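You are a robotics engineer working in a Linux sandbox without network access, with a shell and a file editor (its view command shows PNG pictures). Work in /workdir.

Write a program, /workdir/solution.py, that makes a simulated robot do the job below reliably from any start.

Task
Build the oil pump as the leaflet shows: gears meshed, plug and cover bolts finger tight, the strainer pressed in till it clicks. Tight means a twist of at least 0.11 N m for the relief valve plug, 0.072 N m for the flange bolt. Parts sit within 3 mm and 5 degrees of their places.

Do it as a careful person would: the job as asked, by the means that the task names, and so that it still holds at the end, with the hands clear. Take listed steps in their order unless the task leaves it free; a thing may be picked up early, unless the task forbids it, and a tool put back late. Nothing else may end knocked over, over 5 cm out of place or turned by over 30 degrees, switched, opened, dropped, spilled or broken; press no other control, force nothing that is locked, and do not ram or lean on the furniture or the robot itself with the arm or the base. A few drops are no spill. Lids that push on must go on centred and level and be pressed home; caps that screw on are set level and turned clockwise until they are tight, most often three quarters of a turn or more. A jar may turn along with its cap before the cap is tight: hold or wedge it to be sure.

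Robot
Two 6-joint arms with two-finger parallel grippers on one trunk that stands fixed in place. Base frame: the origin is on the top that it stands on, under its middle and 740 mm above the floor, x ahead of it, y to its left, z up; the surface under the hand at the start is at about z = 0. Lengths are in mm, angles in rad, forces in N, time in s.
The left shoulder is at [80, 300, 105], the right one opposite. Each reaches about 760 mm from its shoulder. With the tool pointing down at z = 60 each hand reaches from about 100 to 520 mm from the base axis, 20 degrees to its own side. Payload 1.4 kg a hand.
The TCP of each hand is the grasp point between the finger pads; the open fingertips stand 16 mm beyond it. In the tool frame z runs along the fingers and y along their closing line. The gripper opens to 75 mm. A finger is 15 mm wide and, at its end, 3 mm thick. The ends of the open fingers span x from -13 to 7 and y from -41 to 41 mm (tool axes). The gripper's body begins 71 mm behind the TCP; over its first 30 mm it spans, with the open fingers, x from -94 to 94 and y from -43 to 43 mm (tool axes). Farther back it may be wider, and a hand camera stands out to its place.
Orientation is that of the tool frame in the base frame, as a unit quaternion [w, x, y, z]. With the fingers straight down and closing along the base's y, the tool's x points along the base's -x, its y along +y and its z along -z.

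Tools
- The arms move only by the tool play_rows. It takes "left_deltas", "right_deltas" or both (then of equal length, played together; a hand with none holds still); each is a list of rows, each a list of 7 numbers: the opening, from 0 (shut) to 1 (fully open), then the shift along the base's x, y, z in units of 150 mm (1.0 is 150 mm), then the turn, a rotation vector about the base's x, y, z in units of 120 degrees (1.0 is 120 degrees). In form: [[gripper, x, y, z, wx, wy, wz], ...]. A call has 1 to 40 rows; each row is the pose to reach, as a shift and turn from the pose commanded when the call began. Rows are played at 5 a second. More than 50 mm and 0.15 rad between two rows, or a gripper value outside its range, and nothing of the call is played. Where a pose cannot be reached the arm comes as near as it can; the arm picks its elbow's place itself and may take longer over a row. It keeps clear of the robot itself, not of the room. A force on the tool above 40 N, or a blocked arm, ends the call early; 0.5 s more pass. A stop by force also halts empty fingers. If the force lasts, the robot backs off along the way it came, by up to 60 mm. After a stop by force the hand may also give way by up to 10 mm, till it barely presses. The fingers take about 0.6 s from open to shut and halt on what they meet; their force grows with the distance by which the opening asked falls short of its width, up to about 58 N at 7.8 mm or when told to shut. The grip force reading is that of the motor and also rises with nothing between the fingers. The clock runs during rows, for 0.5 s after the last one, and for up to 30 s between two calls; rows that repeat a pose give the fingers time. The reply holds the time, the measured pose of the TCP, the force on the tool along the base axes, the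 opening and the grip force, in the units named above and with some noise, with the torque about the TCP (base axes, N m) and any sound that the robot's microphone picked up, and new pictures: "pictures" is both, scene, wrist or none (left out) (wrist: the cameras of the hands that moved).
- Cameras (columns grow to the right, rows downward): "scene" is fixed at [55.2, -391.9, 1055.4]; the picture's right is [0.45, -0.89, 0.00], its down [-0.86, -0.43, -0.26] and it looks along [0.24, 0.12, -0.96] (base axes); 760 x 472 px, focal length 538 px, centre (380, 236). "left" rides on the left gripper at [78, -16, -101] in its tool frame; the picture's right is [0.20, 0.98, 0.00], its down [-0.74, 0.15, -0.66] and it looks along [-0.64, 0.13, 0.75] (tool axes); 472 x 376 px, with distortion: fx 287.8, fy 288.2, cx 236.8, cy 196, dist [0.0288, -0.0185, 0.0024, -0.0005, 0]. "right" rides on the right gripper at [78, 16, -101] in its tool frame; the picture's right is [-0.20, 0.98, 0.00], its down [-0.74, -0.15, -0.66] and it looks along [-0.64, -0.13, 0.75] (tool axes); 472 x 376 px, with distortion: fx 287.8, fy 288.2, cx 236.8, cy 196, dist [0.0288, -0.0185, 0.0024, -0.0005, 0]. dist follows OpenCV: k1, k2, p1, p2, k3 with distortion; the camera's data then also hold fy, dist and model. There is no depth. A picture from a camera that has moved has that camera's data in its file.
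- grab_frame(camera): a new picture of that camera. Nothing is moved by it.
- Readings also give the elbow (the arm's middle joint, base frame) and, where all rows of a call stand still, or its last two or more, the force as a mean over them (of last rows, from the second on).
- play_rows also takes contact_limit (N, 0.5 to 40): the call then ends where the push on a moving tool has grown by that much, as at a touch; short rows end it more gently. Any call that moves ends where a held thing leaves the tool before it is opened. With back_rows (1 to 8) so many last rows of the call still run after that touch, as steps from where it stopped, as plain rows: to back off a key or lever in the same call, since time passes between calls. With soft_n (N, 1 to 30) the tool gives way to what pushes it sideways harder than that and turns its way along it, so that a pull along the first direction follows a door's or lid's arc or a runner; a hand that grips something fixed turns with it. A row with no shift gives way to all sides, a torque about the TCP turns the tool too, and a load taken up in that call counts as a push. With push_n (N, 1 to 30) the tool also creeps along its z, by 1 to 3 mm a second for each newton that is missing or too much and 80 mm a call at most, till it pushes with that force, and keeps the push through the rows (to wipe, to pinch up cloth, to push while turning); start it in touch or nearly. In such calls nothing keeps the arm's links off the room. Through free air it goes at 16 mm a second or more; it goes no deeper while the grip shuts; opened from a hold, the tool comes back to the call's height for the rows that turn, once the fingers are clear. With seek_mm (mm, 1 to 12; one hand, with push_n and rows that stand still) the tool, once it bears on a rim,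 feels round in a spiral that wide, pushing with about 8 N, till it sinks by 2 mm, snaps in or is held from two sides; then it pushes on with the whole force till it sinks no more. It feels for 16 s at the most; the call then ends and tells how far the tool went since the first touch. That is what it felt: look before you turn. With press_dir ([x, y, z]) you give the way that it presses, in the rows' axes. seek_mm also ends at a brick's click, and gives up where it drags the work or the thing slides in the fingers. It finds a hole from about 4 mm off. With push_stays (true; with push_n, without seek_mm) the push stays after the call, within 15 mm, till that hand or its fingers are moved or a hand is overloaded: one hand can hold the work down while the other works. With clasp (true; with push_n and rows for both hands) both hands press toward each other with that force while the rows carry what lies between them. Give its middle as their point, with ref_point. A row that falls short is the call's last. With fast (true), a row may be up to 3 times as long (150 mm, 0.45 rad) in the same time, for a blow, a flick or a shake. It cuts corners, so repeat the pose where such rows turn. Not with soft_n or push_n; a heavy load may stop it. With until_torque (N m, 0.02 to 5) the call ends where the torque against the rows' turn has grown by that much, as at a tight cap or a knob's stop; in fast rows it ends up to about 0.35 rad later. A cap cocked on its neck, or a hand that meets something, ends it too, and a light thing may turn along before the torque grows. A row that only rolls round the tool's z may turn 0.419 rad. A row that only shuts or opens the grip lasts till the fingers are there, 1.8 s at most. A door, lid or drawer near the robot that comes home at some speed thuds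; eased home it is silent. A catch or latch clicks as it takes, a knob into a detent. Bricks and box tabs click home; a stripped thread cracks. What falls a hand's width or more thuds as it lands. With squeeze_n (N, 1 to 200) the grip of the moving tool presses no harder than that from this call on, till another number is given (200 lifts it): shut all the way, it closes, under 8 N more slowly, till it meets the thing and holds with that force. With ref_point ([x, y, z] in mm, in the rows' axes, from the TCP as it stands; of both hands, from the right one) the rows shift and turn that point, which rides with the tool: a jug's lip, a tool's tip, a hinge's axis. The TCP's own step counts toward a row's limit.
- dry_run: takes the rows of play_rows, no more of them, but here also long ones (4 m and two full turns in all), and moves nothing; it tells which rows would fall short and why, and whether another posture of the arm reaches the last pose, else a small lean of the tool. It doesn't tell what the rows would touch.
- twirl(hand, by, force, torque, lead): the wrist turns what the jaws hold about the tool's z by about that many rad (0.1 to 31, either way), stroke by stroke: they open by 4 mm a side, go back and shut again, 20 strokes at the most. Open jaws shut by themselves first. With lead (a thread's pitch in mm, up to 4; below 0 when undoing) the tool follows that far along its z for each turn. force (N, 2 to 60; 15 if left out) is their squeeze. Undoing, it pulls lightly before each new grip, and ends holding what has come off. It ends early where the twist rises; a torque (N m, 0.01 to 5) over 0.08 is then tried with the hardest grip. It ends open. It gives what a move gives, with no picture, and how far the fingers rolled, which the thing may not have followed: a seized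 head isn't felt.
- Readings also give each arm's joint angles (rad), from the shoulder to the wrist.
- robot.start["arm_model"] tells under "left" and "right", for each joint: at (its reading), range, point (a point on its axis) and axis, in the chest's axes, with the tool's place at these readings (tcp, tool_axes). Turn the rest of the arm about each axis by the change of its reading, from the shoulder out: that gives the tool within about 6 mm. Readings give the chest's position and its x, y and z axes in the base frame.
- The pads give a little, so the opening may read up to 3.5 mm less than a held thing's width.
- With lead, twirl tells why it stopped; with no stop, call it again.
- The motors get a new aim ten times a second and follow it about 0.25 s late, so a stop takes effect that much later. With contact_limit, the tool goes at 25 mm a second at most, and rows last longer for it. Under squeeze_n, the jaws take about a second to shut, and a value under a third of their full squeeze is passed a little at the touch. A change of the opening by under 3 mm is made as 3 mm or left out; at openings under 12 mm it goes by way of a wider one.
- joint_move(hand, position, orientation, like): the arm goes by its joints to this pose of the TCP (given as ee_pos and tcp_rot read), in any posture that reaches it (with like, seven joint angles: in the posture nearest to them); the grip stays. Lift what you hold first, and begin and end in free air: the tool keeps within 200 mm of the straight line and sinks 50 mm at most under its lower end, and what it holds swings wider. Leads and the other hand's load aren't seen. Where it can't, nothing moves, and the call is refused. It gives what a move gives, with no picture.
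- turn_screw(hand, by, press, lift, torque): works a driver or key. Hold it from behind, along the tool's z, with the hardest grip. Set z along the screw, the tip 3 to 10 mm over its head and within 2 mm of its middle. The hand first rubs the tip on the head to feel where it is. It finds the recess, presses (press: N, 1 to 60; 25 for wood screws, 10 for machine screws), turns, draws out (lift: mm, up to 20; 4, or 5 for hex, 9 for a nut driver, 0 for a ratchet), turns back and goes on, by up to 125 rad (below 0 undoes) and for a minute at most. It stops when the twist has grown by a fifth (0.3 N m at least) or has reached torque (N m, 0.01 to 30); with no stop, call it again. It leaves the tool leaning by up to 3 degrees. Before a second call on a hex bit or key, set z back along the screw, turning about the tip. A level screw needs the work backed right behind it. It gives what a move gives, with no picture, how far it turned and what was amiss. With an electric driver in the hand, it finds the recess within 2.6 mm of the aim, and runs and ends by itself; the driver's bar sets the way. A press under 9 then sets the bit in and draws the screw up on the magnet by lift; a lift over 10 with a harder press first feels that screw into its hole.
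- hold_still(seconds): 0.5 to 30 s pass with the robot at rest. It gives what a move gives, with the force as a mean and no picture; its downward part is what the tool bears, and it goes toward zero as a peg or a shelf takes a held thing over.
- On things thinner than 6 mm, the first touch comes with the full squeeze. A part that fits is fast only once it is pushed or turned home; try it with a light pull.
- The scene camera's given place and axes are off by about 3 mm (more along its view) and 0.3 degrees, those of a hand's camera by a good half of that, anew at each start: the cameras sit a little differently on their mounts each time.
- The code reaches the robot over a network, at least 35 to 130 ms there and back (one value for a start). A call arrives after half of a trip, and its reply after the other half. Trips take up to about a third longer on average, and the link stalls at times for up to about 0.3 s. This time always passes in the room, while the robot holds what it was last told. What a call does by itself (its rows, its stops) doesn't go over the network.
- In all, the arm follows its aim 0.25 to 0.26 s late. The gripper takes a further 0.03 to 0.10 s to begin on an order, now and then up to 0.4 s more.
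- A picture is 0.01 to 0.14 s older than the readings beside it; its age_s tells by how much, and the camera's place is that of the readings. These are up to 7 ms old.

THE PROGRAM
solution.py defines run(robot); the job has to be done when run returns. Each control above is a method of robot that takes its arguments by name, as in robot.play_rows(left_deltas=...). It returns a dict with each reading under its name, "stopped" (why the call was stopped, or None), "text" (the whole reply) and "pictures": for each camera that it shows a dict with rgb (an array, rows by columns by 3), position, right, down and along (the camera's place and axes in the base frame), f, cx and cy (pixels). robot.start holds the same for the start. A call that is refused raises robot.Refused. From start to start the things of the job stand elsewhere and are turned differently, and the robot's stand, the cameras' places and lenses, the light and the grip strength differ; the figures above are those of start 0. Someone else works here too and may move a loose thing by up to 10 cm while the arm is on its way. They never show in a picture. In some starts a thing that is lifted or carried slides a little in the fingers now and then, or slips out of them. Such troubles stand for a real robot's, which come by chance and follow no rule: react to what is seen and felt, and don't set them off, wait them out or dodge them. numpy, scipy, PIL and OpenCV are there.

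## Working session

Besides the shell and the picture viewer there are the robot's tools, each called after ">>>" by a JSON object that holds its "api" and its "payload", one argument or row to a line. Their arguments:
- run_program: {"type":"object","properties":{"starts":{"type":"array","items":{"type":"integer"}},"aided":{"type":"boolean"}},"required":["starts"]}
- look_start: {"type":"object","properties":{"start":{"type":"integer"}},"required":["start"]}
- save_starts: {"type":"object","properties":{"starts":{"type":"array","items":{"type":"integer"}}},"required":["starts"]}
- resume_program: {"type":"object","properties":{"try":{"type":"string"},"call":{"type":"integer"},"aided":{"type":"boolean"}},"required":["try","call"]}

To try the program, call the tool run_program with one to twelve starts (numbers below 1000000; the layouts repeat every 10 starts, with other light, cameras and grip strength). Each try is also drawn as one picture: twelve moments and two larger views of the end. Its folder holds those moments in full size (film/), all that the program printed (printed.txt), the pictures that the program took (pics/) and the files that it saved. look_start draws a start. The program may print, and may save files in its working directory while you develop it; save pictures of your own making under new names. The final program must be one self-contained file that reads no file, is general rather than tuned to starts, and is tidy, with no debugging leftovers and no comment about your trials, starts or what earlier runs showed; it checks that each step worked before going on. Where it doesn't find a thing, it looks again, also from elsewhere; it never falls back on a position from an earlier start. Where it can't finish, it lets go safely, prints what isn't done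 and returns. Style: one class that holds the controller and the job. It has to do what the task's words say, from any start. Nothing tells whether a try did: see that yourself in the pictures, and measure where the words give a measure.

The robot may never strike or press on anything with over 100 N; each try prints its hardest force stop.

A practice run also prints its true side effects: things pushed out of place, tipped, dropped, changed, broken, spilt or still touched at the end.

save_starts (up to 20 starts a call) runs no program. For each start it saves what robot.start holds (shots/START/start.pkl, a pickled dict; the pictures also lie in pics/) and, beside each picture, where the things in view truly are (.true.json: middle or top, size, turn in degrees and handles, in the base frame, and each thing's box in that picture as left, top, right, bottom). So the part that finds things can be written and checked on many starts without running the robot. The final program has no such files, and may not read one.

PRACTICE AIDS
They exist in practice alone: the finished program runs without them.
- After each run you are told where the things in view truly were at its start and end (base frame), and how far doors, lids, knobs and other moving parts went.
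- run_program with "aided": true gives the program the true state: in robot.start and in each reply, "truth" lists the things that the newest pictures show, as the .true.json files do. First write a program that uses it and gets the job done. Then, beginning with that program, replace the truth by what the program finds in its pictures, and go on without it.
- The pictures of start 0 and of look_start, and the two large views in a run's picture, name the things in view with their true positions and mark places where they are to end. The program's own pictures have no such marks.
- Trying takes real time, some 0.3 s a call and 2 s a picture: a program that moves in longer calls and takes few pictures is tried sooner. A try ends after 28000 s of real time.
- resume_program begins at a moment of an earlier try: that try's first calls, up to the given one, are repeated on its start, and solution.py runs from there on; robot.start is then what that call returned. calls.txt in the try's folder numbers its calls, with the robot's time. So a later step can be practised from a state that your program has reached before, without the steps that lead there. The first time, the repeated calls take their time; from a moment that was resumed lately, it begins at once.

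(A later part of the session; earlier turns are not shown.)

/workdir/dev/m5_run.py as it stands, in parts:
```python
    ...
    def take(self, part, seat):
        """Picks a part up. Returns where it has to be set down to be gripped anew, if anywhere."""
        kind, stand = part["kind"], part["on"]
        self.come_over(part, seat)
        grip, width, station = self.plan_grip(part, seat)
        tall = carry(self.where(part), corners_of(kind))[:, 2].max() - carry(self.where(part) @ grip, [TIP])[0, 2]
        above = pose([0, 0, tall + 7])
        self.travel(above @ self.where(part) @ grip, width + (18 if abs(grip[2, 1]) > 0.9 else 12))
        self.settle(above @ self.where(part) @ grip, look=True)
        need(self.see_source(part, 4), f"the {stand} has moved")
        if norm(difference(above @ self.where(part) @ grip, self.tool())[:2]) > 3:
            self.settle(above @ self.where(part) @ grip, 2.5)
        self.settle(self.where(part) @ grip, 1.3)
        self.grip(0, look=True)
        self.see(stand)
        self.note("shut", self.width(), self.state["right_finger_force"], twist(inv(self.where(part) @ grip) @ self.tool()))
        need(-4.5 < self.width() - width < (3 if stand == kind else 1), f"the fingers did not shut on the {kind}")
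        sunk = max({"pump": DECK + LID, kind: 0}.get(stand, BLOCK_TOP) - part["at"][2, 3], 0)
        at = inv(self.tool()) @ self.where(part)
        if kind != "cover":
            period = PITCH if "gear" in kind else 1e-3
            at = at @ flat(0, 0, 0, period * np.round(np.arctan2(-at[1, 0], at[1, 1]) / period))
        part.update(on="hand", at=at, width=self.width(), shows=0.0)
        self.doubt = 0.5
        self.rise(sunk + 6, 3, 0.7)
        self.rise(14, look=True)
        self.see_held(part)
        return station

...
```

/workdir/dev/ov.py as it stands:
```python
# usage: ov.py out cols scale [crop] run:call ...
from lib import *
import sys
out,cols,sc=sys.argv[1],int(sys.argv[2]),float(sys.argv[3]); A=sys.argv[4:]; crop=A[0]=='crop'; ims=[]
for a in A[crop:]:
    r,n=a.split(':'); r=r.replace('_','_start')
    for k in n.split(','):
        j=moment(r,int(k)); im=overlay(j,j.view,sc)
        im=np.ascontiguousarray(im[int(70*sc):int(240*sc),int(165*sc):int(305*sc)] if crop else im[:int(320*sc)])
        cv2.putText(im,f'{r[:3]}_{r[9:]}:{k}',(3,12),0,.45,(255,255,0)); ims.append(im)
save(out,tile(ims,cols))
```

```bash
cd /workdir/runs
for s in 1 2 3 4 5 6 7 8; do echo "== $s"; grep -E '=====|TROUBLE|DROPPED|STOP|REACH|MOVED' 024_start$s/notes.txt | sed -E 's/TROUBLE //; s/the //g; s/===== /@/; s/\|[0-9]+\]/]/; s/DROPPED.*/DROP/; s/stopped in row.*hand\)://; s/fingers did not shut on/noshut/; s/ +/ /g' | cut -c1-60 | tr '\n' ' ' | sed -E 's/DROP \[[0-9]+\] [a-z ]+ is lost/DROP/g'; echo; done
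```

```text
== 1
[16] @spindle [24] DROP [87] @drive gear [103] @idler gear [120] @plunger [128] DROP [163] @spring [178] @plug [202] @dowel [210] DROP [263] @dowel [277] @cover [292] @bolt [300] DROP [336] bolt is not home [360] @bolt [388] bolt does not go in [408] bolt does not go in [429] bolt does not go in [494] @bolt [517] @bolt [539] @strainer [551] DROP [592] strainer is not to be found [619] strainer is not to be found [642] strainer is not to be found  s.kind = step[0]; k = sum(p['on'] == 'pump' for p in s.part 
== 2
[16] @spindle [31] @drive gear [39] DROP [64] drive gear is not to be found [155] @idler gear [171] @plunger [186] @spring [194] DROP [215] @plug [225] DROP [252] @dowel [266] @dowel [279] @cover [294] @bolt [315] @bolt [323] DROP [339] noshut bolt [342] MOVED bolt [342] bolt is lost [399] bolt is lost [422] bolt is not to be found [443] bolt is not to be found [466] bolt is not to be found [466] GAVE UP bolt is not to be found T[412, -161] z[71, 97] [468] @bolt [500] @bolt [501] bolt is lost [528] @strainer 
== 3
[16] @spindle [29] @drive gear [44] @idler gear [53] DROP [92] @plunger [100] DROP [109] hand rests on something [116] hand rests on something [122] hand rests on something [128] hand rests on something [134] hand rests on something [140] hand rests on something [140] GAVE UP hand rests on something T[250, -150] z[0, 22]  [142] @spring [156] @plug [177] @dowel [189] @dowel [197] DROP [215] @cover [224] DROP [229] MOVED cover [229] cover is lost [238] MOVED cover [238] cover is lost [252] MOVED cover [252] cover is lost [264] MOVED cover [264] cover is lost [286] cover is not to be found [306] MOVED cover [306] cover is lost [306] GAVE UP cover is lost T[498, -153] z[0, 40] y-50 t10 [308] @bolt [317] pump is not to be seen [319] pump is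 not to be seen [321] pump is not to be seen [377] pump is not to be seen [379] pump is not to be seen [381] pump is not to be seen [434] pump is not to be seen [434] GAVE UP pump is not to be seen T[407, -160] z[95, 121] [440] @bolt [451] pump is not to be seen [453] pump is not to be seen [455] pump is not to be seen [458] hand rests on something [460] pump is not to be seen [462] pump is not to be seen  [471] STOP force on tool passed its limit at 40 N (reading [516] pump is not to be seen [516] GAVE UP pump is not to be seen T[309, -144] z[95, 122] [522] @bolt [530] DROP [543] noshut bolt [552] noshut bolt [557] bolt has moved [571] noshut bolt [583] hand rests on something [595] hand rests on something [595] GAVE UP hand rests on something T[624, -399] z[16, 43] [597] @bolt [598] MOVED bolt block [601] bolt is lost [610] hand rests on something [615] bolt has moved [620] bolt has moved [638] noshut bolt [641] MOVED bolt [641] bolt is lost [646] MOVED bolt [646] bolt is lost [646] GAVE UP bolt is lost T[648, -358] z[17, 41] y5 t73 [648] @strainer [649] MOVED bolt block [664] pump is not to be seen [666] pump is not to be seen [668] pump is not to be seen  s.kind = step[0]; k = sum(p['on'] == 'pump' for p in s.part 
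== 4
[16] @spindle [24] DROP [44] @drive gear [58] @idler gear [61] idler gear has moved [74] noshut idler gear [108] idler gear does not go in [131] @plunger [146] @spring [154] DROP [216] @plug [225] DROP [253] @dowel [266] @dowel [279] @cover [293] @bolt [316] @bolt [337] @bolt [357] @bolt [358] bolt is lost [362] bolt is lost [366] bolt is lost [370] bolt is lost [374] bolt is lost [378] bolt is lost [382] bolt is lost [382] GAVE UP bolt is lost T[494, -460] z[12, 38] y25 t0 [384] @strainer [393] DROP [443] strainer is not to be found [469] strainer is not to be found [494] strainer is not to be found [522] strainer is not to be found  s.kind = step[0]; k = sum(p['on'] == 'pump' for p in s.part 
== 5
[16] @spindle [31] @drive gear [39] DROP [77] @idler gear [87] DROP [106] @plunger [120] @spring [135] @plug [155] @dowel [163] DROP  [196] STOP force on tool passed its limit at 40 N (reading  [205] STOP held thing left tool; commanded pose is now the [205] dowel is lost [244] @dowel [257] @cover [265] DROP [286] @bolt [294] DROP [315] bolt is not to be found [336] bolt is not to be found [357] bolt is not to be found [377] bolt is not to be found [398] bolt is not to be found [419] bolt is not to be found [419] GAVE UP bolt is not to be found T[434, -438] z[22, 48] [421] @bolt [444] @bolt [470] bolt does not go in [508] @bolt [517] pump is not to be seen [520] pump is not to be seen [523] pump is not to be seen [559] noshut bolt [568] noshut bolt [576] noshut bolt [655] no grip on bolt suits its seat [655] GAVE UP no grip on bolt suits its seat T[260, -429] z[ [657] @strainer 
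== 6
[16] @spindle [30] @drive gear [44] @idler gear [58] @plunger [73] @spring [87] @plug  [147] STOP torque grew by amount asked; commanded pose is  [151] @dowel [165] @dowel [177] @cover [192] @bolt  [270] STOP torque grew by amount asked; commanded pose is [274] @bolt  [346] STOP torque grew by amount asked; commanded pose is  [350] @bolt  [417] STOP torque grew by amount asked; commanded pose is [421] @bolt  [495] STOP torque grew by amount asked; commanded pose is  [500] @strainer 
== 7
[16] @spindle [29] @drive gear [47] @idler gear [63] @plunger [77] @spring [91] @plug  [150] STOP torque grew by amount asked; commanded pose is  [154] @dowel [167] @dowel [179] @cover [194] @bolt  [265] STOP torque grew by amount asked; commanded pose is  [270] @bolt  [337] STOP torque grew by amount asked; commanded pose is  [341] @bolt  [411] STOP torque grew by amount asked; commanded pose is  [415] @bolt  [483] STOP torque grew by amount asked; commanded pose is [487] @strainer 
== 8
[16] @spindle [30] @drive gear [45] @idler gear [59] @plunger [75] @spring [89] @plug  [97] STOP held thing left tool; commanded pose is now th [97] plug is lost  [194] STOP torque grew by amount asked; commanded pose is  [198] @dowel [212] @dowel [227] @cover  [235] STOP held thing left tool; commanded pose is now the [235] cover is lost [257] @bolt  [330] STOP torque grew by amount asked; commanded pose is  [334] @bolt  [402] STOP torque grew by amount asked; commanded pose is [406] @bolt  [475] STOP torque grew by amount asked; commanded pose is  [479] @bolt  [486] STOP held thing left tool; commanded pose is now the [486] bolt is lost  [560] STOP torque grew by amount asked; commanded pose is  [564] @strainer 
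```

```bash
cd /workdir/runs; cat > ../dev/n.sh <<'E'
#!/bin/bash
# n.sh run from to [grep -v pattern]
grep -v -E "^KEPT|${4:- see | part }" /workdir/runs/${1/_/_start}/notes.txt | awk -F'[][|]' -v a=$2 -v b=$3 '$2+0>=a && $2+0<=b' | sed -E 's/\|[0-9]+\]/]/; s/ +/ /g; s/\[ /[/g; s/\. / /g; s/-0 /0 /g; s/ \]/]/g' | cut -c1-130
E
chmod +x ../dev/n.sh; N=../dev/n.sh; $N 024_8 94 102; $N 024_8 232 246; $N 024_8 483 492; echo; $N 024_4 358 362 XX; echo; $N 024_1 551 566 | head -12; echo;  $N 024_2 39 50; $N 024_5 294 300
```

```text
[94] shut 21.10 54.90 [-0.6 -0.3 -0.3 0.2 0.2 0] T[512, -362] z[17, 37] y-31 t0
 [97] STOP stopped in row 12 (right hand): the held thing left the tool; the commanded pose is now th
[97] TROUBLE the plug is lost
[100] spied 0 1.22 [454.3 -273.1 -1.1 -157.3 90] T[456, -271] z[-5, 28] y-67 t90
[101] closer 0.78 [452.6 -273.1 -1 -158.2 90] T[456, -271] z[-5, 28] y-67 t90
[102] spied 1 0.48 [427.5 -62.2 -1.2 -92.4 70] T[456, -271] z[-5, 28] y-67 t90
[232] shut 27.30 55.10 [-0.5 0 -0.4 0.1 -0.2 0.1] T[645, -192] z[0, 26] y-45 t0
 [235] STOP stopped in row 6 (right hand): the held thing left the tool; the commanded pose is now the
[235] TROUBLE the cover is lost
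[238] spied 0 1.31 [630.8 -189.9 0.4 -47 0] T[631, -190] z[0, 26] y-47 t0
[239] closer 1.25 [630.8 -191.8 0.2 -47.2 0] T[631, -190] z[0, 26] y-47 t0
[240] grip cover 30.00 0 4 8.46 0.41 False
[485] shut 11.60 54.90 [-2 -0.5 0 0.1 -0.1 -0.3] T[578, -469] z[12, 38] y20 t1
 [486] STOP stopped in row 6 (right hand): the held thing left the tool; the commanded pose is now the
[486] TROUBLE the bolt is lost
[489] seated 1.04 [0.6 -0.5 0.2 0 0 -31.9] T[579, -469] z[12, 38] y30 t0
[490] grip bolt 30.00 0 1 9.19 0.72 False

[358] see bolt block 0.56 [-0.4 -5.1 -1.6 -0.6 1.1 -0.7]
[358] see bolt block 0.76 [0.6 -4.1 -0.4 -1.1 0.9 -0.2]
[358] part bolt 0.00 [0 0 0 0 0 -30.] 0
[358] TROUBLE the bolt is lost
[361] see bolt block 0.76 [1.4 1.8 0.8 -0.9 0.4 0.2]
[361] part bolt 0.98 [0.1 0.1 0.3 0 0 21.8] 88
[361] seated 0.98 [0.1 0.1 0.3 0 0 21.8] T[494, -460] z[12, 38] y25 t0
[362] see bolt block 0.77 [-0.5 0.3 0 -1.2 0.8 0.1]
[362] part bolt 0.00 [0 0 0 0 0 -30.] 0
[362] TROUBLE the bolt is lost

[551] DROPPED [517.7 -278.1 87.1]
[551] TROUBLE the strainer is lost
[554] spied 0 0.73 [527.6 -86.7 -2.6 -166.4 71] T[537, -88] z[-29, 67] y135 t71
[555] closer 1.02 [529.9 -85.1 -2.9 -167.4 71] T[537, -88] z[-29, 67] y135 t71
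[556] grip strainer -45.00 0 12 26.93 2.06 71.00
[566] shut 55.70 56.40 [1.5 0.6 -0.5 -0.3 -0.1 -0.4] T[537, -88] z[-29, 67] y135 t71

[39] DROPPED [240.8 -74.2 58.5]
[39] TROUBLE the drive gear is lost
[42] spied 0 0.34 [283.1 -147.3 70.3 -134.3 90] T[209, -62] z[22, 76] y-77 t0
[43] spied 1 0.59 [188.3 -43.7 20.1 12.5 180] T[209, -62] z[22, 76] y-77 t0
[44] spied 2 0.68 [223.4 -30.3 -1.9 170.2 90] T[209, -62] z[22, 76] y-77 t0
[45] closer 0.36 [217.6 -71.6 -2.1 107.5 62] T[209, -62] z[22, 76] y-77 t0
[46] spied 3 0.73 [185.6 11.9 -1.6 3.7 90] T[209, -62] z[22, 76] y-77 t0
[47] closer 0.40 [204 -40.1 -1.8 -41.7 90] T[209, -62] z[22, 76] y-77 t0
[48] spied 4 0.69 [232.2 -53 -1.9 123.5 90] T[209, -62] z[22, 76] y-77 t0
[49] closer 0.40 [217.5 -62.3 20 166.8 90] T[209, -62] z[22, 76] y-77 t0
[50] spied 5 0.39 [312.8 -145 44.4 135.3 62] T[209, -62] z[22, 76] y-77 t0
[294] DROPPED [443.6 -397.6 81.9]
[294] TROUBLE the bolt is lost
[297] spied 0 0.00 False T[434, -438] z[22, 48] y-40 t0
[298] spied 1 0.00 False T[458, -467] z[12, 38] y-24 t0
[299] spied 2 0.00 False T[434, -438] z[22, 48] y-40 t0
[300] spied 3 0.63 [220.7 -184.3 -1.4 67.9 104] T[434, -438] z[22, 48] y-40 t0
```

```bash
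cd /workdir/runs; N=../dev/n.sh; $N 024_1 567 580 | cut -c1-110| head -7; echo; $N 024_4 393 430 | cut -c1-110 | head -12; echo; $N 024_1 303 336 | grep -v -E 'spied|closer' | cut -c1-120; echo; $N 024_1 360 388 | head -24 | cut -c1-120
```

```text
[574] spied 0 1.03 [287.1 -440 -4.6 -121.3 71] T[297, -435] z[-28, 65] y-170 t71
[575] closer 0.73 [286.8 -439.1 -3.3 -120.6 71] T[297, -435] z[-28, 65] y-170 t71
[576] spied 1 0.37 [145.3 -534.3 -2.2 153.5 71] T[297, -435] z[-28, 65] y-170 t71
[577] spied 2 0.52 [270.7 -196.9 -1.5 45.2 71] T[297, -435] z[-28, 65] y-170 t71
[578] spied 3 0.00 False T[297, -435] z[-28, 65] y-170 t71
[579] spied 4 0.31 [358.6 -181 6.1 -170.4 71] T[297, -435] z[-28, 65] y-170 t71
[580] spied 5 0.49 [282.7 -457.3 -1.7 137.9 71] T[297, -435] z[-28, 65] y-170 t71

 [393] HEARD thud
[393] DROPPED [424.7 -224.8 109.3]
[393] TROUBLE the strainer is lost
[396] spied 0 0.41 [322.1 -228.9 -1.9 31.4 71] T[551, -125] z[0, 70] y-7 t180
[397] spied 1 0.39 [377 -178.8 6.4 -129 71] T[551, -125] z[0, 70] y-7 t180
[398] spied 2 0.99 [550.3 -121.5 -3.8 -11 180] T[551, -125] z[0, 70] y-7 t180
[399] closer 1.05 [548.6 -119.3 -2.6 -4.7 180] T[551, -125] z[0, 70] y-7 t180
[400] grip strainer -140.00 0 23 38.19 2.14 110.00
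[409] shut 54.60 51.20 [0.4 1 -1.2 -0.2 -0.8 0.6] T[551, -124] z[0, 70] y-7 t180
[411] SLID? 0.53 0.50
[412] SLID? 0.52 0.61
[418] spied 0 0.71 [181.2 27.1 -0.5 -22.2 71] T[180, 22] z[-26, 62] y20 t72

[305] grip bolt -80.00 0 10 29.37 1.44 74.00
[313] shut 15.40 56.50 [1.1 0.4 -0.5 -0.1 -0.1 0.6] T[446, -339] z[-8, 22] y-46 t73
[315] SLID? 0.46 0.54
[316] SLID? 0.49 0.49
[323] grip bolt 40.00 0 22 12.59 2.32 False
[328] shut 13.40 56.30 [0 0.2 -0.4 -0.1 0.2 -0.1] T[301, -435] z[-7, 23] y-17 t73
[332] hover [-0.9 1.5 4.2 -0.1 0.3 0.1] T[408, -160] z[85, 112] y147 t2
[333] hover [0.5 -0.8 3.6 -0.1 0.3 0.6] T[410, -161] z[84, 111] y147 t2
[334] sunk 10.50 [3 -0.2 -7.7 -0.4 -0.9 0.1] [-4.7, -2.4, -0.1] T[411, -160] z[69, 100] y159 t15
[336] seated 0.35 [0 0 0 0 0 0.] T[411, -161] z[69, 100] y158 t17
[336] seated 0.56 [0.1 0.1 3.5 0 0 -32.6] T[411, -161] z[69, 100] y158 t17
[336] TROUBLE the bolt is not home

[360] ===== bolt
[361] grip bolt 7.00 0 1 3.62 1.28 False
[366] shut 11.70 56.40 [-0.4 -0.5 -0.1 0.1 -0.1 -0.2] T[502, -411] z[12, 38] y-25 t0
[370] hover [0.3 0.6 4.5 -0.1 0 -0.6] T[314, -146] z[85, 111] y2 t1
[371] sunk 10.50 [-2 -0.1 -1.3 -0.2 -0.3 -0.5] [-1.8, -0.4, 22.8] T[312, -148] z[80, 106] y2 t0
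[372] hover [0.7 -1.4 2.2 0.1 -0.1 -1.2] T[315, -147] z[83, 109] y3 t1
[373] hover [-0.9 0.2 1.9 -0.1 0.5 -0.5] T[313, -147] z[83, 109] y4 t1
[374] sunk 10.50 [-1.6 -0.5 -1.3 -0.2 -0.6 -0.4] [1.8, 1.0, 20.1] T[312, -148] z[80, 106] y4 t0
[375] hover [-1.2 0.1 2.4 0 0.1 -0.2] T[313, -147] z[83, 109] y4 t1
[376] sunk 10.50 [0.4 0.7 -1.5 0 -1.1 -0.1] [-1.4, -1.1, 18.7] T[312, -146] z[80, 106] y4 t1
[377] hover [-0.6 0.1 2 0 0.3 -0.3] T[313, -147] z[83, 109] y4 t1
[378] sunk 10.50 [-2.2 -0.1 -1.4 -0.1 -0.6 -0.3] [-3.0, -0.5, 18.1] T[313, -147] z[80, 106] y4 t0
[379] hover [0 -1.3 2.3 0 0.1 -0.2] T[314, -147] z[83, 109] y5 t1
[380] sunk 10.50 [-0.8 -1.7 -1.6 -0.3 -0.5 -0.1] [-0.3, -0.2, 18.7] T[313, -147] z[80, 106] y5 t0
[381] hover [-0.4 0.7 2.4 0.1 0.1 0.2] T[313, -146] z[84, 110] y5 t1
[382] sunk 10.50 [-1.6 1.4 -1.5 0.5 -0.8 -0.1] [-2.2, -1.3, 17.4] T[312, -147] z[80, 106] y4 t1
[383] hover [-1.6 -0.3 1.1 0.1 0.3 -0.2] T[312, -147] z[82, 108] y5 t1
[384] hover [-1 -1.1 3.1 0 0.1 0] T[313, -148] z[84, 110] y5 t1
[385] hover [-0.1 0.2 4 0 0.2 0.3] T[313, -146] z[85, 111] y5 t1
[386] sunk 10.50 [2.6 -0.2 -1.7 -0.3 -1.3 0.1] [-1.0, -0.8, 21.0] T[313, -147] z[80, 106] y4 t1
[387] hover [0.1 -0.7 1.6 0 0.1 -0.5] T[314, -147] z[83, 109] y4 t1
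[388] sunk 10.50 [-2.1 -1.8 -1.7 -0.4 -0.6 -0.4] [-1.9, -1.7, 17.6] T[315, -147] z[80, 106] y4 t0
[388] TROUBLE the bolt does not go in
```

```bash
cd /workdir/dev; N=./n.sh; $N 024_1 337 360 | grep -v hover | cut -c1-120 | head -12; $N 024_1 355 357 XX | grep cover;  echo; $N 024_3 100 109 | cut -c1-110; $N 024_4 58 74 ' part ' | cut -c1-110;  python3 ov.py a.png 3 0.95 024_1:370 024_3:108,229 024_4:61,73 024_5:196
```

```text
[339] grip bolt 7.00 0 1 2.86 0.86 False
[343] shut 11.90 55.80 [-0.2 0.3 -1 -0.1 -0.1 0] T[411, -161] z[71, 102] y134 t16
[345] SLID? 0.35 0.63
[348] sunk 10.50 [-1.1 1.4 -8.6 -0.3 0 0.6] [6.4, -0.6, 6.8] T[412, -161] z[71, 97] y17 t0
[350] seated 0.98 [-0.6 1.6 -1.2 0 0.1 2.8] T[412, -161] z[72, 97] y17 t0
[358] stroke 0 69.85 11.70 [-1.8 -0.3 -1 0.1 0.1 -1.5] [0.05] [5.2, 0.8, 4.0] T[412, -161] z[72, 97] y18 t0
[360] ===== bolt

[100] DROPPED [293.1 -155 91.8]
[100] TROUBLE the plunger is lost
[103] spied 0 0.87 [251.9 -156.4 0.3 2.8 0] T[250, -150] z[0, 22] y-53 t0
[104] closer 0.93 [249.5 -155.2 0.3 -5.2 0] T[250, -150] z[0, 22] y-53 t0
[105] grip plunger 7.00 0 2 3.01 1.14 False
[109] TROUBLE the hand rests on something
[58] see pump 0.95 [0.6 0.5 0 0.1 0.1 0.1]
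[58] seated 0.87 [0.1 -0.1 -0.4 -0.1 0.1 0] T[353, -140] z[18, 72] y-90 t0
[58] ===== idler gear
[59] see idler gear 0.99 [7.6 1.7 0.1 1.1 -0.3 -0.9]
[59] grip idler gear 40.00 0 0 15.97 5.85 False
[61] see idler gear 0.44 [1.9 -3.6 1.6 0.8 0 4.8]
[61] see idler gear 0.30 [7 -4 5.5 0.5 0.9 1.5]
[61] TROUBLE the idler gear has moved
[64] see idler gear 0.95 [2.1 0.6 0 1.2 -0.4 0.2]
[64] grip idler gear 40.00 0 0 16.07 5.95 False
[66] see idler gear 0.41 [1.2 -3.9 1.2 0.1 0.6 6]
[66] see idler gear 0.58 [1.2 -6.6 1.5 1 -0.7 -0.3]
[74] see idler gear 0.27 [0.3 1.4 0.1 0.1 0.1 -2.6]
[74] see idler gear 0.25 [3.3 2.2 2.6 -0.1 0 0.7]
[74] shut 28.00 51.80 [-2.8 0.3 -1.5 -0.2 -0.3 0.2] T[400, 149] z[1, 27] y-51 t0
[74] TROUBLE the fingers did not shut on the idler gear
```

```bash
cd /workdir; ls; ls dev; wc -l dev/m*.py
```

```text
__pycache__
dev
pics
runs
shots
solution.py
start0
v
004_start0.pkl
004_start20.pkl
ba0.pkl
ba0.py
ba1.py
base.py
bl.py
build.sh
cal.pkl
cv.py
devlog.py
e1.py
e2.py
e3.py
e4.py
ed.py
em0.py
em1.py
fing0.py
fing1.py
fit2.py
fits.pkl
fitshape.py
kin.py
lib.py
m0_head.py
m1_shapes.py
m2_vision.py
m3_arm.py
m4_job.py
m5_run.py
m6_screw.py
m7_all.py
mos.py
n.sh
old
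ov.py
plot.py
pm.py
seestat.py
stats.py
t1.py
t10.py
t11.py
t12.py
t2.py
t3.py
t4.py
t5.py
t6.py
t7.py
t8.py
t9.py
tools.py
x1.py
x10.py
x11.py
x12.py
x13.py
x14.py
x15.py
x16.py
x17.py
x2.py
x3.py
x4.py
x5.py
x6.py
x7.py
x8.py
x9.py
xh.py
   76 dev/m0_head.py
  204 dev/m1_shapes.py
  254 dev/m2_vision.py
   55 dev/m3_arm.py
  457 dev/m4_job.py
  324 dev/m5_run.py
   79 dev/m6_screw.py
   76 dev/m7_all.py
   11 dev/mos.py
 1536 total
```

```bash
cd /workdir/dev; cat m0_head.py m1_shapes.py
```

```text
"""Builds the oil pump with the right arm, guided by its hand camera.

Every thing is described as a few upright prisms. Their edges are matched to the
pictures, which gives each thing's pose next to the fingers. Lengths are in mm.
"""
import itertools

import cv2
import numpy as np
from scipy.ndimage import map_coordinates
from scipy.optimize import least_squares
from scipy.spatial import ConvexHull
from scipy.spatial.transform import Rotation

inv = np.linalg.inv
norm = np.linalg.norm
rad = np.radians


# ---------------------------------------------------------------- poses

def pose(place=(0, 0, 0), turn=(0, 0, 0)):
    """4 x 4 pose(s) from places and rotation vectors."""
    place, turn = np.asarray(place, float), np.asarray(turn, float)
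    out = np.zeros(np.broadcast_shapes(place.shape, turn.shape)[:-1] + (4, 4))
    out[..., :3, :3] = Rotation.from_rotvec(turn.reshape(-1, 3)).as_matrix().reshape(turn.shape + (3,))
    out[..., :3, 3] = place
    out[..., 3, 3] = 1
    return out


def frame(place, axes):
    """Pose from a place and three roughly orthogonal axes."""
    left, _, right = np.linalg.svd(np.array(axes, float).T)
    out = pose(place)
    out[:3, :3] = left @ right
    return out


def flat(x, y, z=0.0, yaw=0.0):
    """Upright pose(s)."""
    x, y, z, yaw = np.broadcast_arrays(x, y, z, yaw)
    return pose(np.stack([x, y, z], -1), np.stack([0 * yaw, 0 * yaw, yaw], -1))


def twist(poses):
    """Places and rotation vectors of pose(s), as six numbers each."""
    turns = Rotation.from_matrix(poses[..., :3, :3].reshape(-1, 3, 3)).as_rotvec()
    return np.concatenate([poses[..., :3, 3], turns.reshape(poses.shape[:-2] + (3,))], -1)


def nudge(six):
    six = np.asarray(six, float)
    return pose(six[..., :3], six[..., 3:])


def carry(poses, points):
    """The points as the pose(s) place them."""
    return np.asarray(points, float) @ np.swapaxes(poses[..., :3, :3], -1, -2) + poses[..., None, :3, 3]


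def yaw_of(where):
    return np.arctan2(where[1, 0], where[0, 0])


def tilt_of(where):
    return np.arccos(np.clip(where[2, 2], -1, 1))


def wrap(angle, period=2 * np.pi):
    return (angle + period / 2) % period - period / 2


def grid(*axes):
    return np.array(list(itertools.product(*axes)), float)


# ---------------------------------------------------------------- shapes

# Colours as log(red / green), log(blue / green), the grey of the fingers being zero.
GREY, BENCH, WOOD = (0.0, 0.0), (0.16, -0.16), (0.18, -0.32)
BLUE, BRASS, RED = (-0.34, 0.27), (0.22, -0.85), (0.9, 0.0)


def disc(radius, x=0.0, y=0.0, corners=32, phase=0.0):
    angles = phase + np.arange(corners) * 2 * np.pi / corners
    return np.c_[x + radius * np.cos(angles), y + radius * np.sin(angles)]


def slab(x0, x1, y0, y1, corner=0.0):
    centres = [(x1 - corner, y1 - corner), (x0 + corner, y1 - corner),
               (x0 + corner, y0 + corner), (x1 - corner, y0 + corner)]
    steps = np.linspace(0, 1, 6) if corner else [0]
    return np.array([(x + corner * np.cos((k + s) * np.pi / 2), y + corner * np.sin((k + s) * np.pi / 2))
                     for k, (x, y) in enumerate(centres) for s in steps])


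def hull(corners):
    """A convex solid that hides things and is kept clear of."""
    return {"corners": np.asarray(corners, float), "faces": np.unique(ConvexHull(corners).equations.round(4), axis=0)}


def stroke(path, spacing, least=1):
    """A visible edge along a path, as points with their directions."""
    path = np.asarray(path, float)
    steps = np.diff(path, axis=0)
    lengths = norm(steps, axis=1)
    ends = np.r_[0, np.cumsum(lengths)]
    count = max(least, int(round(ends[-1] / spacing)))
    at = (np.arange(count) + 0.5) * ends[-1] / count
    leg = np.searchsorted(ends, at) - 1
    along = steps[leg] / lengths[leg, None]
    return {"points": path[leg] + along * (at - ends[leg])[:, None], "along": along}


def level(outline, z):
    return np.c_[outline, np.full(len(outline), float(z))]


def rim(outline, z, spacing=2.0):
    return stroke(level(np.r_[outline, outline[:1]], z), spacing, 16)


def prism(outline, low, high):
    return hull(np.r_[level(outline, low), level(outline, high)])


def rod(radius, low, high, x=0.0, y=0.0, rims=(0, 1)):
    """A cylinder: its solid, its sides and those of its two rims that show."""
    return ([prism(disc(radius, x, y, 16), low, high), {"side": np.array([[x, y, low], [x, y, high]]), "radius": radius}]
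            + [rim(disc(radius, x, y), (low, high)[k], 1.5) for k in rims])


def nut(flats, low, high, bevel):
    outline, top = (disc(across / np.sqrt(3), corners=6) for across in (flats, flats - 2 * bevel))
    return [prism(outline, low, high - bevel), rim(outline, low, 1.5), rim(outline, high - bevel, 1.5), rim(top, high, 1.5)]


def paint(colour, places, z):
    return {"spots": level(np.array(places, float), z), "colour": colour}


def moved(pieces, where):
    """The pieces of a shape, put at a pose."""
    out = [dict(piece) for piece in pieces]
    for piece in out:
        for key in piece.keys() & {"corners", "points", "side", "spots"}:
            piece[key] = carry(where, piece[key])
        if "along" in piece:
            piece["along"] = piece["along"] @ where[:3, :3].T
        if "faces" in piece:
            piece["faces"] = piece["faces"] @ inv(where)
    return out


def bulk(pieces):
    """Only the solids of a shape."""
    return [piece for piece in pieces if "corners" in piece]


def shape(pieces):
    """Gathers pieces into the arrays that matching and clearance work on."""
    def pile(rows, *size):
        return np.concatenate([np.zeros((0,) + size)] + list(rows))

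    solids = [p["faces"] for p in bulk(pieces)]
    painted = [p for p in pieces if "spots" in p]
    return {"points": pile((p["points"] for p in pieces if "points" in p), 3),
            "along": pile((p["along"] for p in pieces if "points" in p), 3),
            "sides": [(p["side"], p["radius"]) for p in pieces if "side" in p],
            "spots": pile((p["spots"] for p in painted), 3),
            "colours": pile((np.tile(p["colour"], (len(p["spots"]), 1)) for p in painted), 2),
            "solids": [p["corners"] for p in bulk(pieces)], "faces": pile(solids, 4),
            "firsts": np.cumsum([0] + [len(faces) for faces in solids])[:-1]}


PITCH = 2 * np.pi / 8
TOOTH = [(10.9, 2.5), (14.0, 2.86), (16.2, 2.63), (18.0, 1.9), (20.1, 0.78)]


def gear(low, high):
    """Eight teeth, the first of them along x."""
    flank = np.array(TOOTH)
    tooth = np.r_[flank * [1, -1], flank[::-1]]
    teeth = [carry(flat(0, 0, 0, k * PITCH), level(tooth, 0))[:, :2] for k in range(8)]
    tips = [outline[4:6].mean(0) for outline in teeth]
    return ([prism(outline, low, high) for outline in teeth]
            + [prism(disc(11.1, corners=16), low, high), rim(np.concatenate(teeth), high, 1.6),
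               rim(np.concatenate(teeth), low, 2.4), paint(GREY, disc(9, corners=8), high)]
            + [stroke([(*tip, low + 2), (*tip, high - 2)], 3) for tip in tips])


BOLT_HOLES = [(40, 28), (-40, -28), (40, -28), (-40, 28)]
DOWEL_HOLES = [(-18, 31), (18, 31)]
DRIVE_AXIS, IDLER_AXIS, TOWER, BOSS = (-16.17, 0), (16.17, 0), (82, 0), (0, -16)
FLOOR, DECK, LID, BOSS_TOP, BLOCK_TOP = 46.0, 72.0, 8.0, 26.0, 22.0
FLANGE = slab(-52, 52, -40, 40, 12.3)

# Each part has its origin in the middle of its underside.
PARTS = {
    "spindle": rod(5.96, 0.8, 42.1) + [rim(disc(5), 43, 1.5)] + [paint(GREY, disc(3, corners=3), 43)],
    "drive gear": rod(5.96, 0.5, 28, rims=(0,)) + gear(28.2, 53.6),
    "idler gear": gear(0.2, 25.8) + [rim(disc(6.3), 25.8, 1.5), paint(BENCH, disc(36, corners=8), 0)],
    "plunger": rod(7.85, 1, 7) + rod(6.4, 7, 15, rims=()) + rod(7.85, 15, 21) + [paint(BRASS, disc(3, corners=6), 22)],
    "spring": rod(6.85, 1.0, 25.3, rims=(0,)) + [paint(RED, disc(5, corners=6), 24)],
    "plug": rod(7.9, 0.4, 8, rims=(0,)) + nut(22.1, 8.5, 20, 0.9) + [paint(GREY, disc(5, corners=3), 20)],
    "dowel": rod(5, 0.9, 19.4) + [paint(GREY, disc(1.5, corners=2), 20)],
    "cover": ([prism(FLANGE, 0, LID), rim(FLANGE, LID, 4), rim(FLANGE, 0.2, 6), rim(disc(8.1, *BOSS), BOSS_TOP - 1.0),
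               paint(GREY, slab(-28, 28, -28, 14, 14)[::2], LID), paint(BENCH, slab(-68, 68, -56, 56, 40)[::2], 0)]
              + rod(13.9, LID, BOSS_TOP - 0.8, *BOSS)
              + [rim(disc(4.4, *at), LID) for at in BOLT_HOLES] + [rim(disc(5.2, *at), LID) for at in DOWEL_HOLES]),
    "bolt": (rod(3.9, 0.4, 16, rims=(0,)) + rod(8.25, 16.3, 18.4) + nut(13.1, 18.4, 26, 0.7)
             + [paint(BRASS, disc(3, corners=4), 25)]),
    "strainer": (rod(8, 0.5, 13.7, rims=(0,)) + rod(11.7, 13.7, 18.2) + rod(8, 18.2, 53.6, rims=(1,)) + rod(28.8, 61, 70)
                 + [hull(np.r_[level(disc(8, corners=16), 53.6), level(disc(28.8, corners=16), 61)]),
                    rim(disc(25.6), 70), paint(GREY, disc(18, corners=8), 70)]),
}

PLATE = slab(-94.1, 124.5, -64.5, 64.5)
BODY = ([prism(PLATE, 0, 7.9), rim(PLATE, 7.9, 6), prism(slab(-54, 54, -42, 42, 12), 8, FLOOR),
         prism(slab(-73, -50, -19, 19), 8, 48), prism(slab(50, 70, -15, 15), 8, 60),
         rim(disc(8.3, *TOWER), 71.6), paint(BLUE, slab(-84, 114, -55, 55, 10)[::2], 8),
         paint(GREY, disc(12, *TOWER, 4), DECK)]
        + [prism(slab(*wall), FLOOR, DECK) for wall in
           ((-44, 44, 20, 40), (-44, 44, -40, -20), (37, 52, -32, 32), (-52, -37, -32, 32))]
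        + rod(15.85, 32, 71.6, *TOWER, rims=(1,)))
OPEN_DECK = ([rim(FLANGE, DECK, 4), paint(GREY, slab(-45, 45, -33, 33, 25)[::2], DECK)]
             + [stroke(level(disc(20.43, corners=40, phase=np.pi)[8:33] * [side, 1] + [side * 16.17, 0], DECK), 2.5)
                for side in (1, -1)]
             + [rim(disc(4.21, *at), DECK) for at in BOLT_HOLES] + [rim(disc(5.1, *at), DECK) for at in DOWEL_HOLES])

BLOCK_OUTLINE = slab(-85, 85, -58, 58, 4)
BLOCK = [prism(BLOCK_OUTLINE, 0, BLOCK_TOP), rim(BLOCK_OUTLINE, BLOCK_TOP, 4),
         paint(WOOD, grid((-75, -25, 28, 75), (-49, 0, 49)), BLOCK_TOP)]
# What stands in each block: the part, its place and the radius of its hole.
STOCK = {
    "parts block": [("spindle", (5, 28, 8), 6.5), ("drive gear", (-50, 28, 6), 6.5), ("plunger", (55, 28, 14), 8.5),
                    ("spring", (55, -30, 12), 7.5), ("dowel", (-50, -30, 14), 5.5), ("dowel", (0, -30, 14), 5.5)],
    "bolt block": ([("plug", (-50, 25, 17), 8.5), ("strainer", (35, 22, 9), 8.5)]
                   + [("bolt", (x, -33, 12), 4.5) for x in (-60, -20, 20, 60)]),
}

SHEET = np.array([(-210, -96, 0), (210, -96, 0), (210, 56, 265), (-210, 56, 265)])
LEAFLET = [hull(np.r_[SHEET, [(-210, 96, 0), (210, 96, 0)]]), stroke(np.r_[SHEET, SHEET[:1]], 8),
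           paint(BENCH, [(-230, -96), (230, -96)], 0)]

STANDS = {block: BLOCK + [rim(disc(radius, *place[:2]), BLOCK_TOP) for _, place, radius in STOCK[block]] for block in STOCK}
STANDS.update(pump=BODY, leaflet=LEAFLET)
MAST = [prism(disc(55, corners=12), 0, 60), prism(disc(35, corners=12), 60, 600)]

# One finger in tool axes, its pad at y = 0: for each z, its back edge and its thickness.
FINGER = np.array([(16, -2, 2.0), (12.5, -7.5, 2.7), (6, -13, 4.0), (0, -16, 5.3), (-8, -19, 6.7),
                   (-34, -42, 17.0), (-52, -66, 25.0), (-72, -90, 25.0)])
FRONT = 6.8


def gripper(width):
    """The fingers at an opening, and the rails behind them."""
    pieces = [prism(slab(-94, 16, -48, 48), -100, -64), prism(slab(-20, 20, -width / 2 - 28, 36 - width / 2), -80, -58)]
    for side in (1, -1):
        cuts = [[(x, side * (width / 2 + y), z) for x in (FRONT, back) for y in (0, thick)] for z, back, thick in FINGER]
        corners = np.array(cuts)
        pieces += [hull(corners[:5].reshape(-1, 3)), hull(corners[4:].reshape(-1, 3)),
                   stroke(corners[:6, 1], 1.5), stroke(corners[:5, 2], 2), stroke(corners[0, :2], 1, 4)]
    return pieces


def hand_balls():
    """Balls that stand for the shut hand when its clearance is reckoned: centre, radius and the share of the opening."""
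    depths = np.r_[16, 13, 10, 6, 0:-73:-8]
    backs, thicks = (np.interp(-depths, -FINGER[:, 0], FINGER[:, k]) for k in (1, 2))
    fingers = [(x, side * y, z, max(0, -z / 12), side / 2) for z, back, thick in zip(depths, backs, thicks)
               for x in np.linspace(back, FRONT, 4) for y in (0, thick) for side in (1, -1)]
    body = grid(np.linspace(-78, 0, 4), np.linspace(-35, 35, 4), [-84], [26], [0])
    heel = [(-84, side * y, -58, 14, side / 2) for y in (5, 28) for side in (1, -1)]
    camera = grid([25, 50, 78], [16], [-102], [22], [0])
    return np.r_[fingers, body, heel, camera]


HAND = hand_balls()
```

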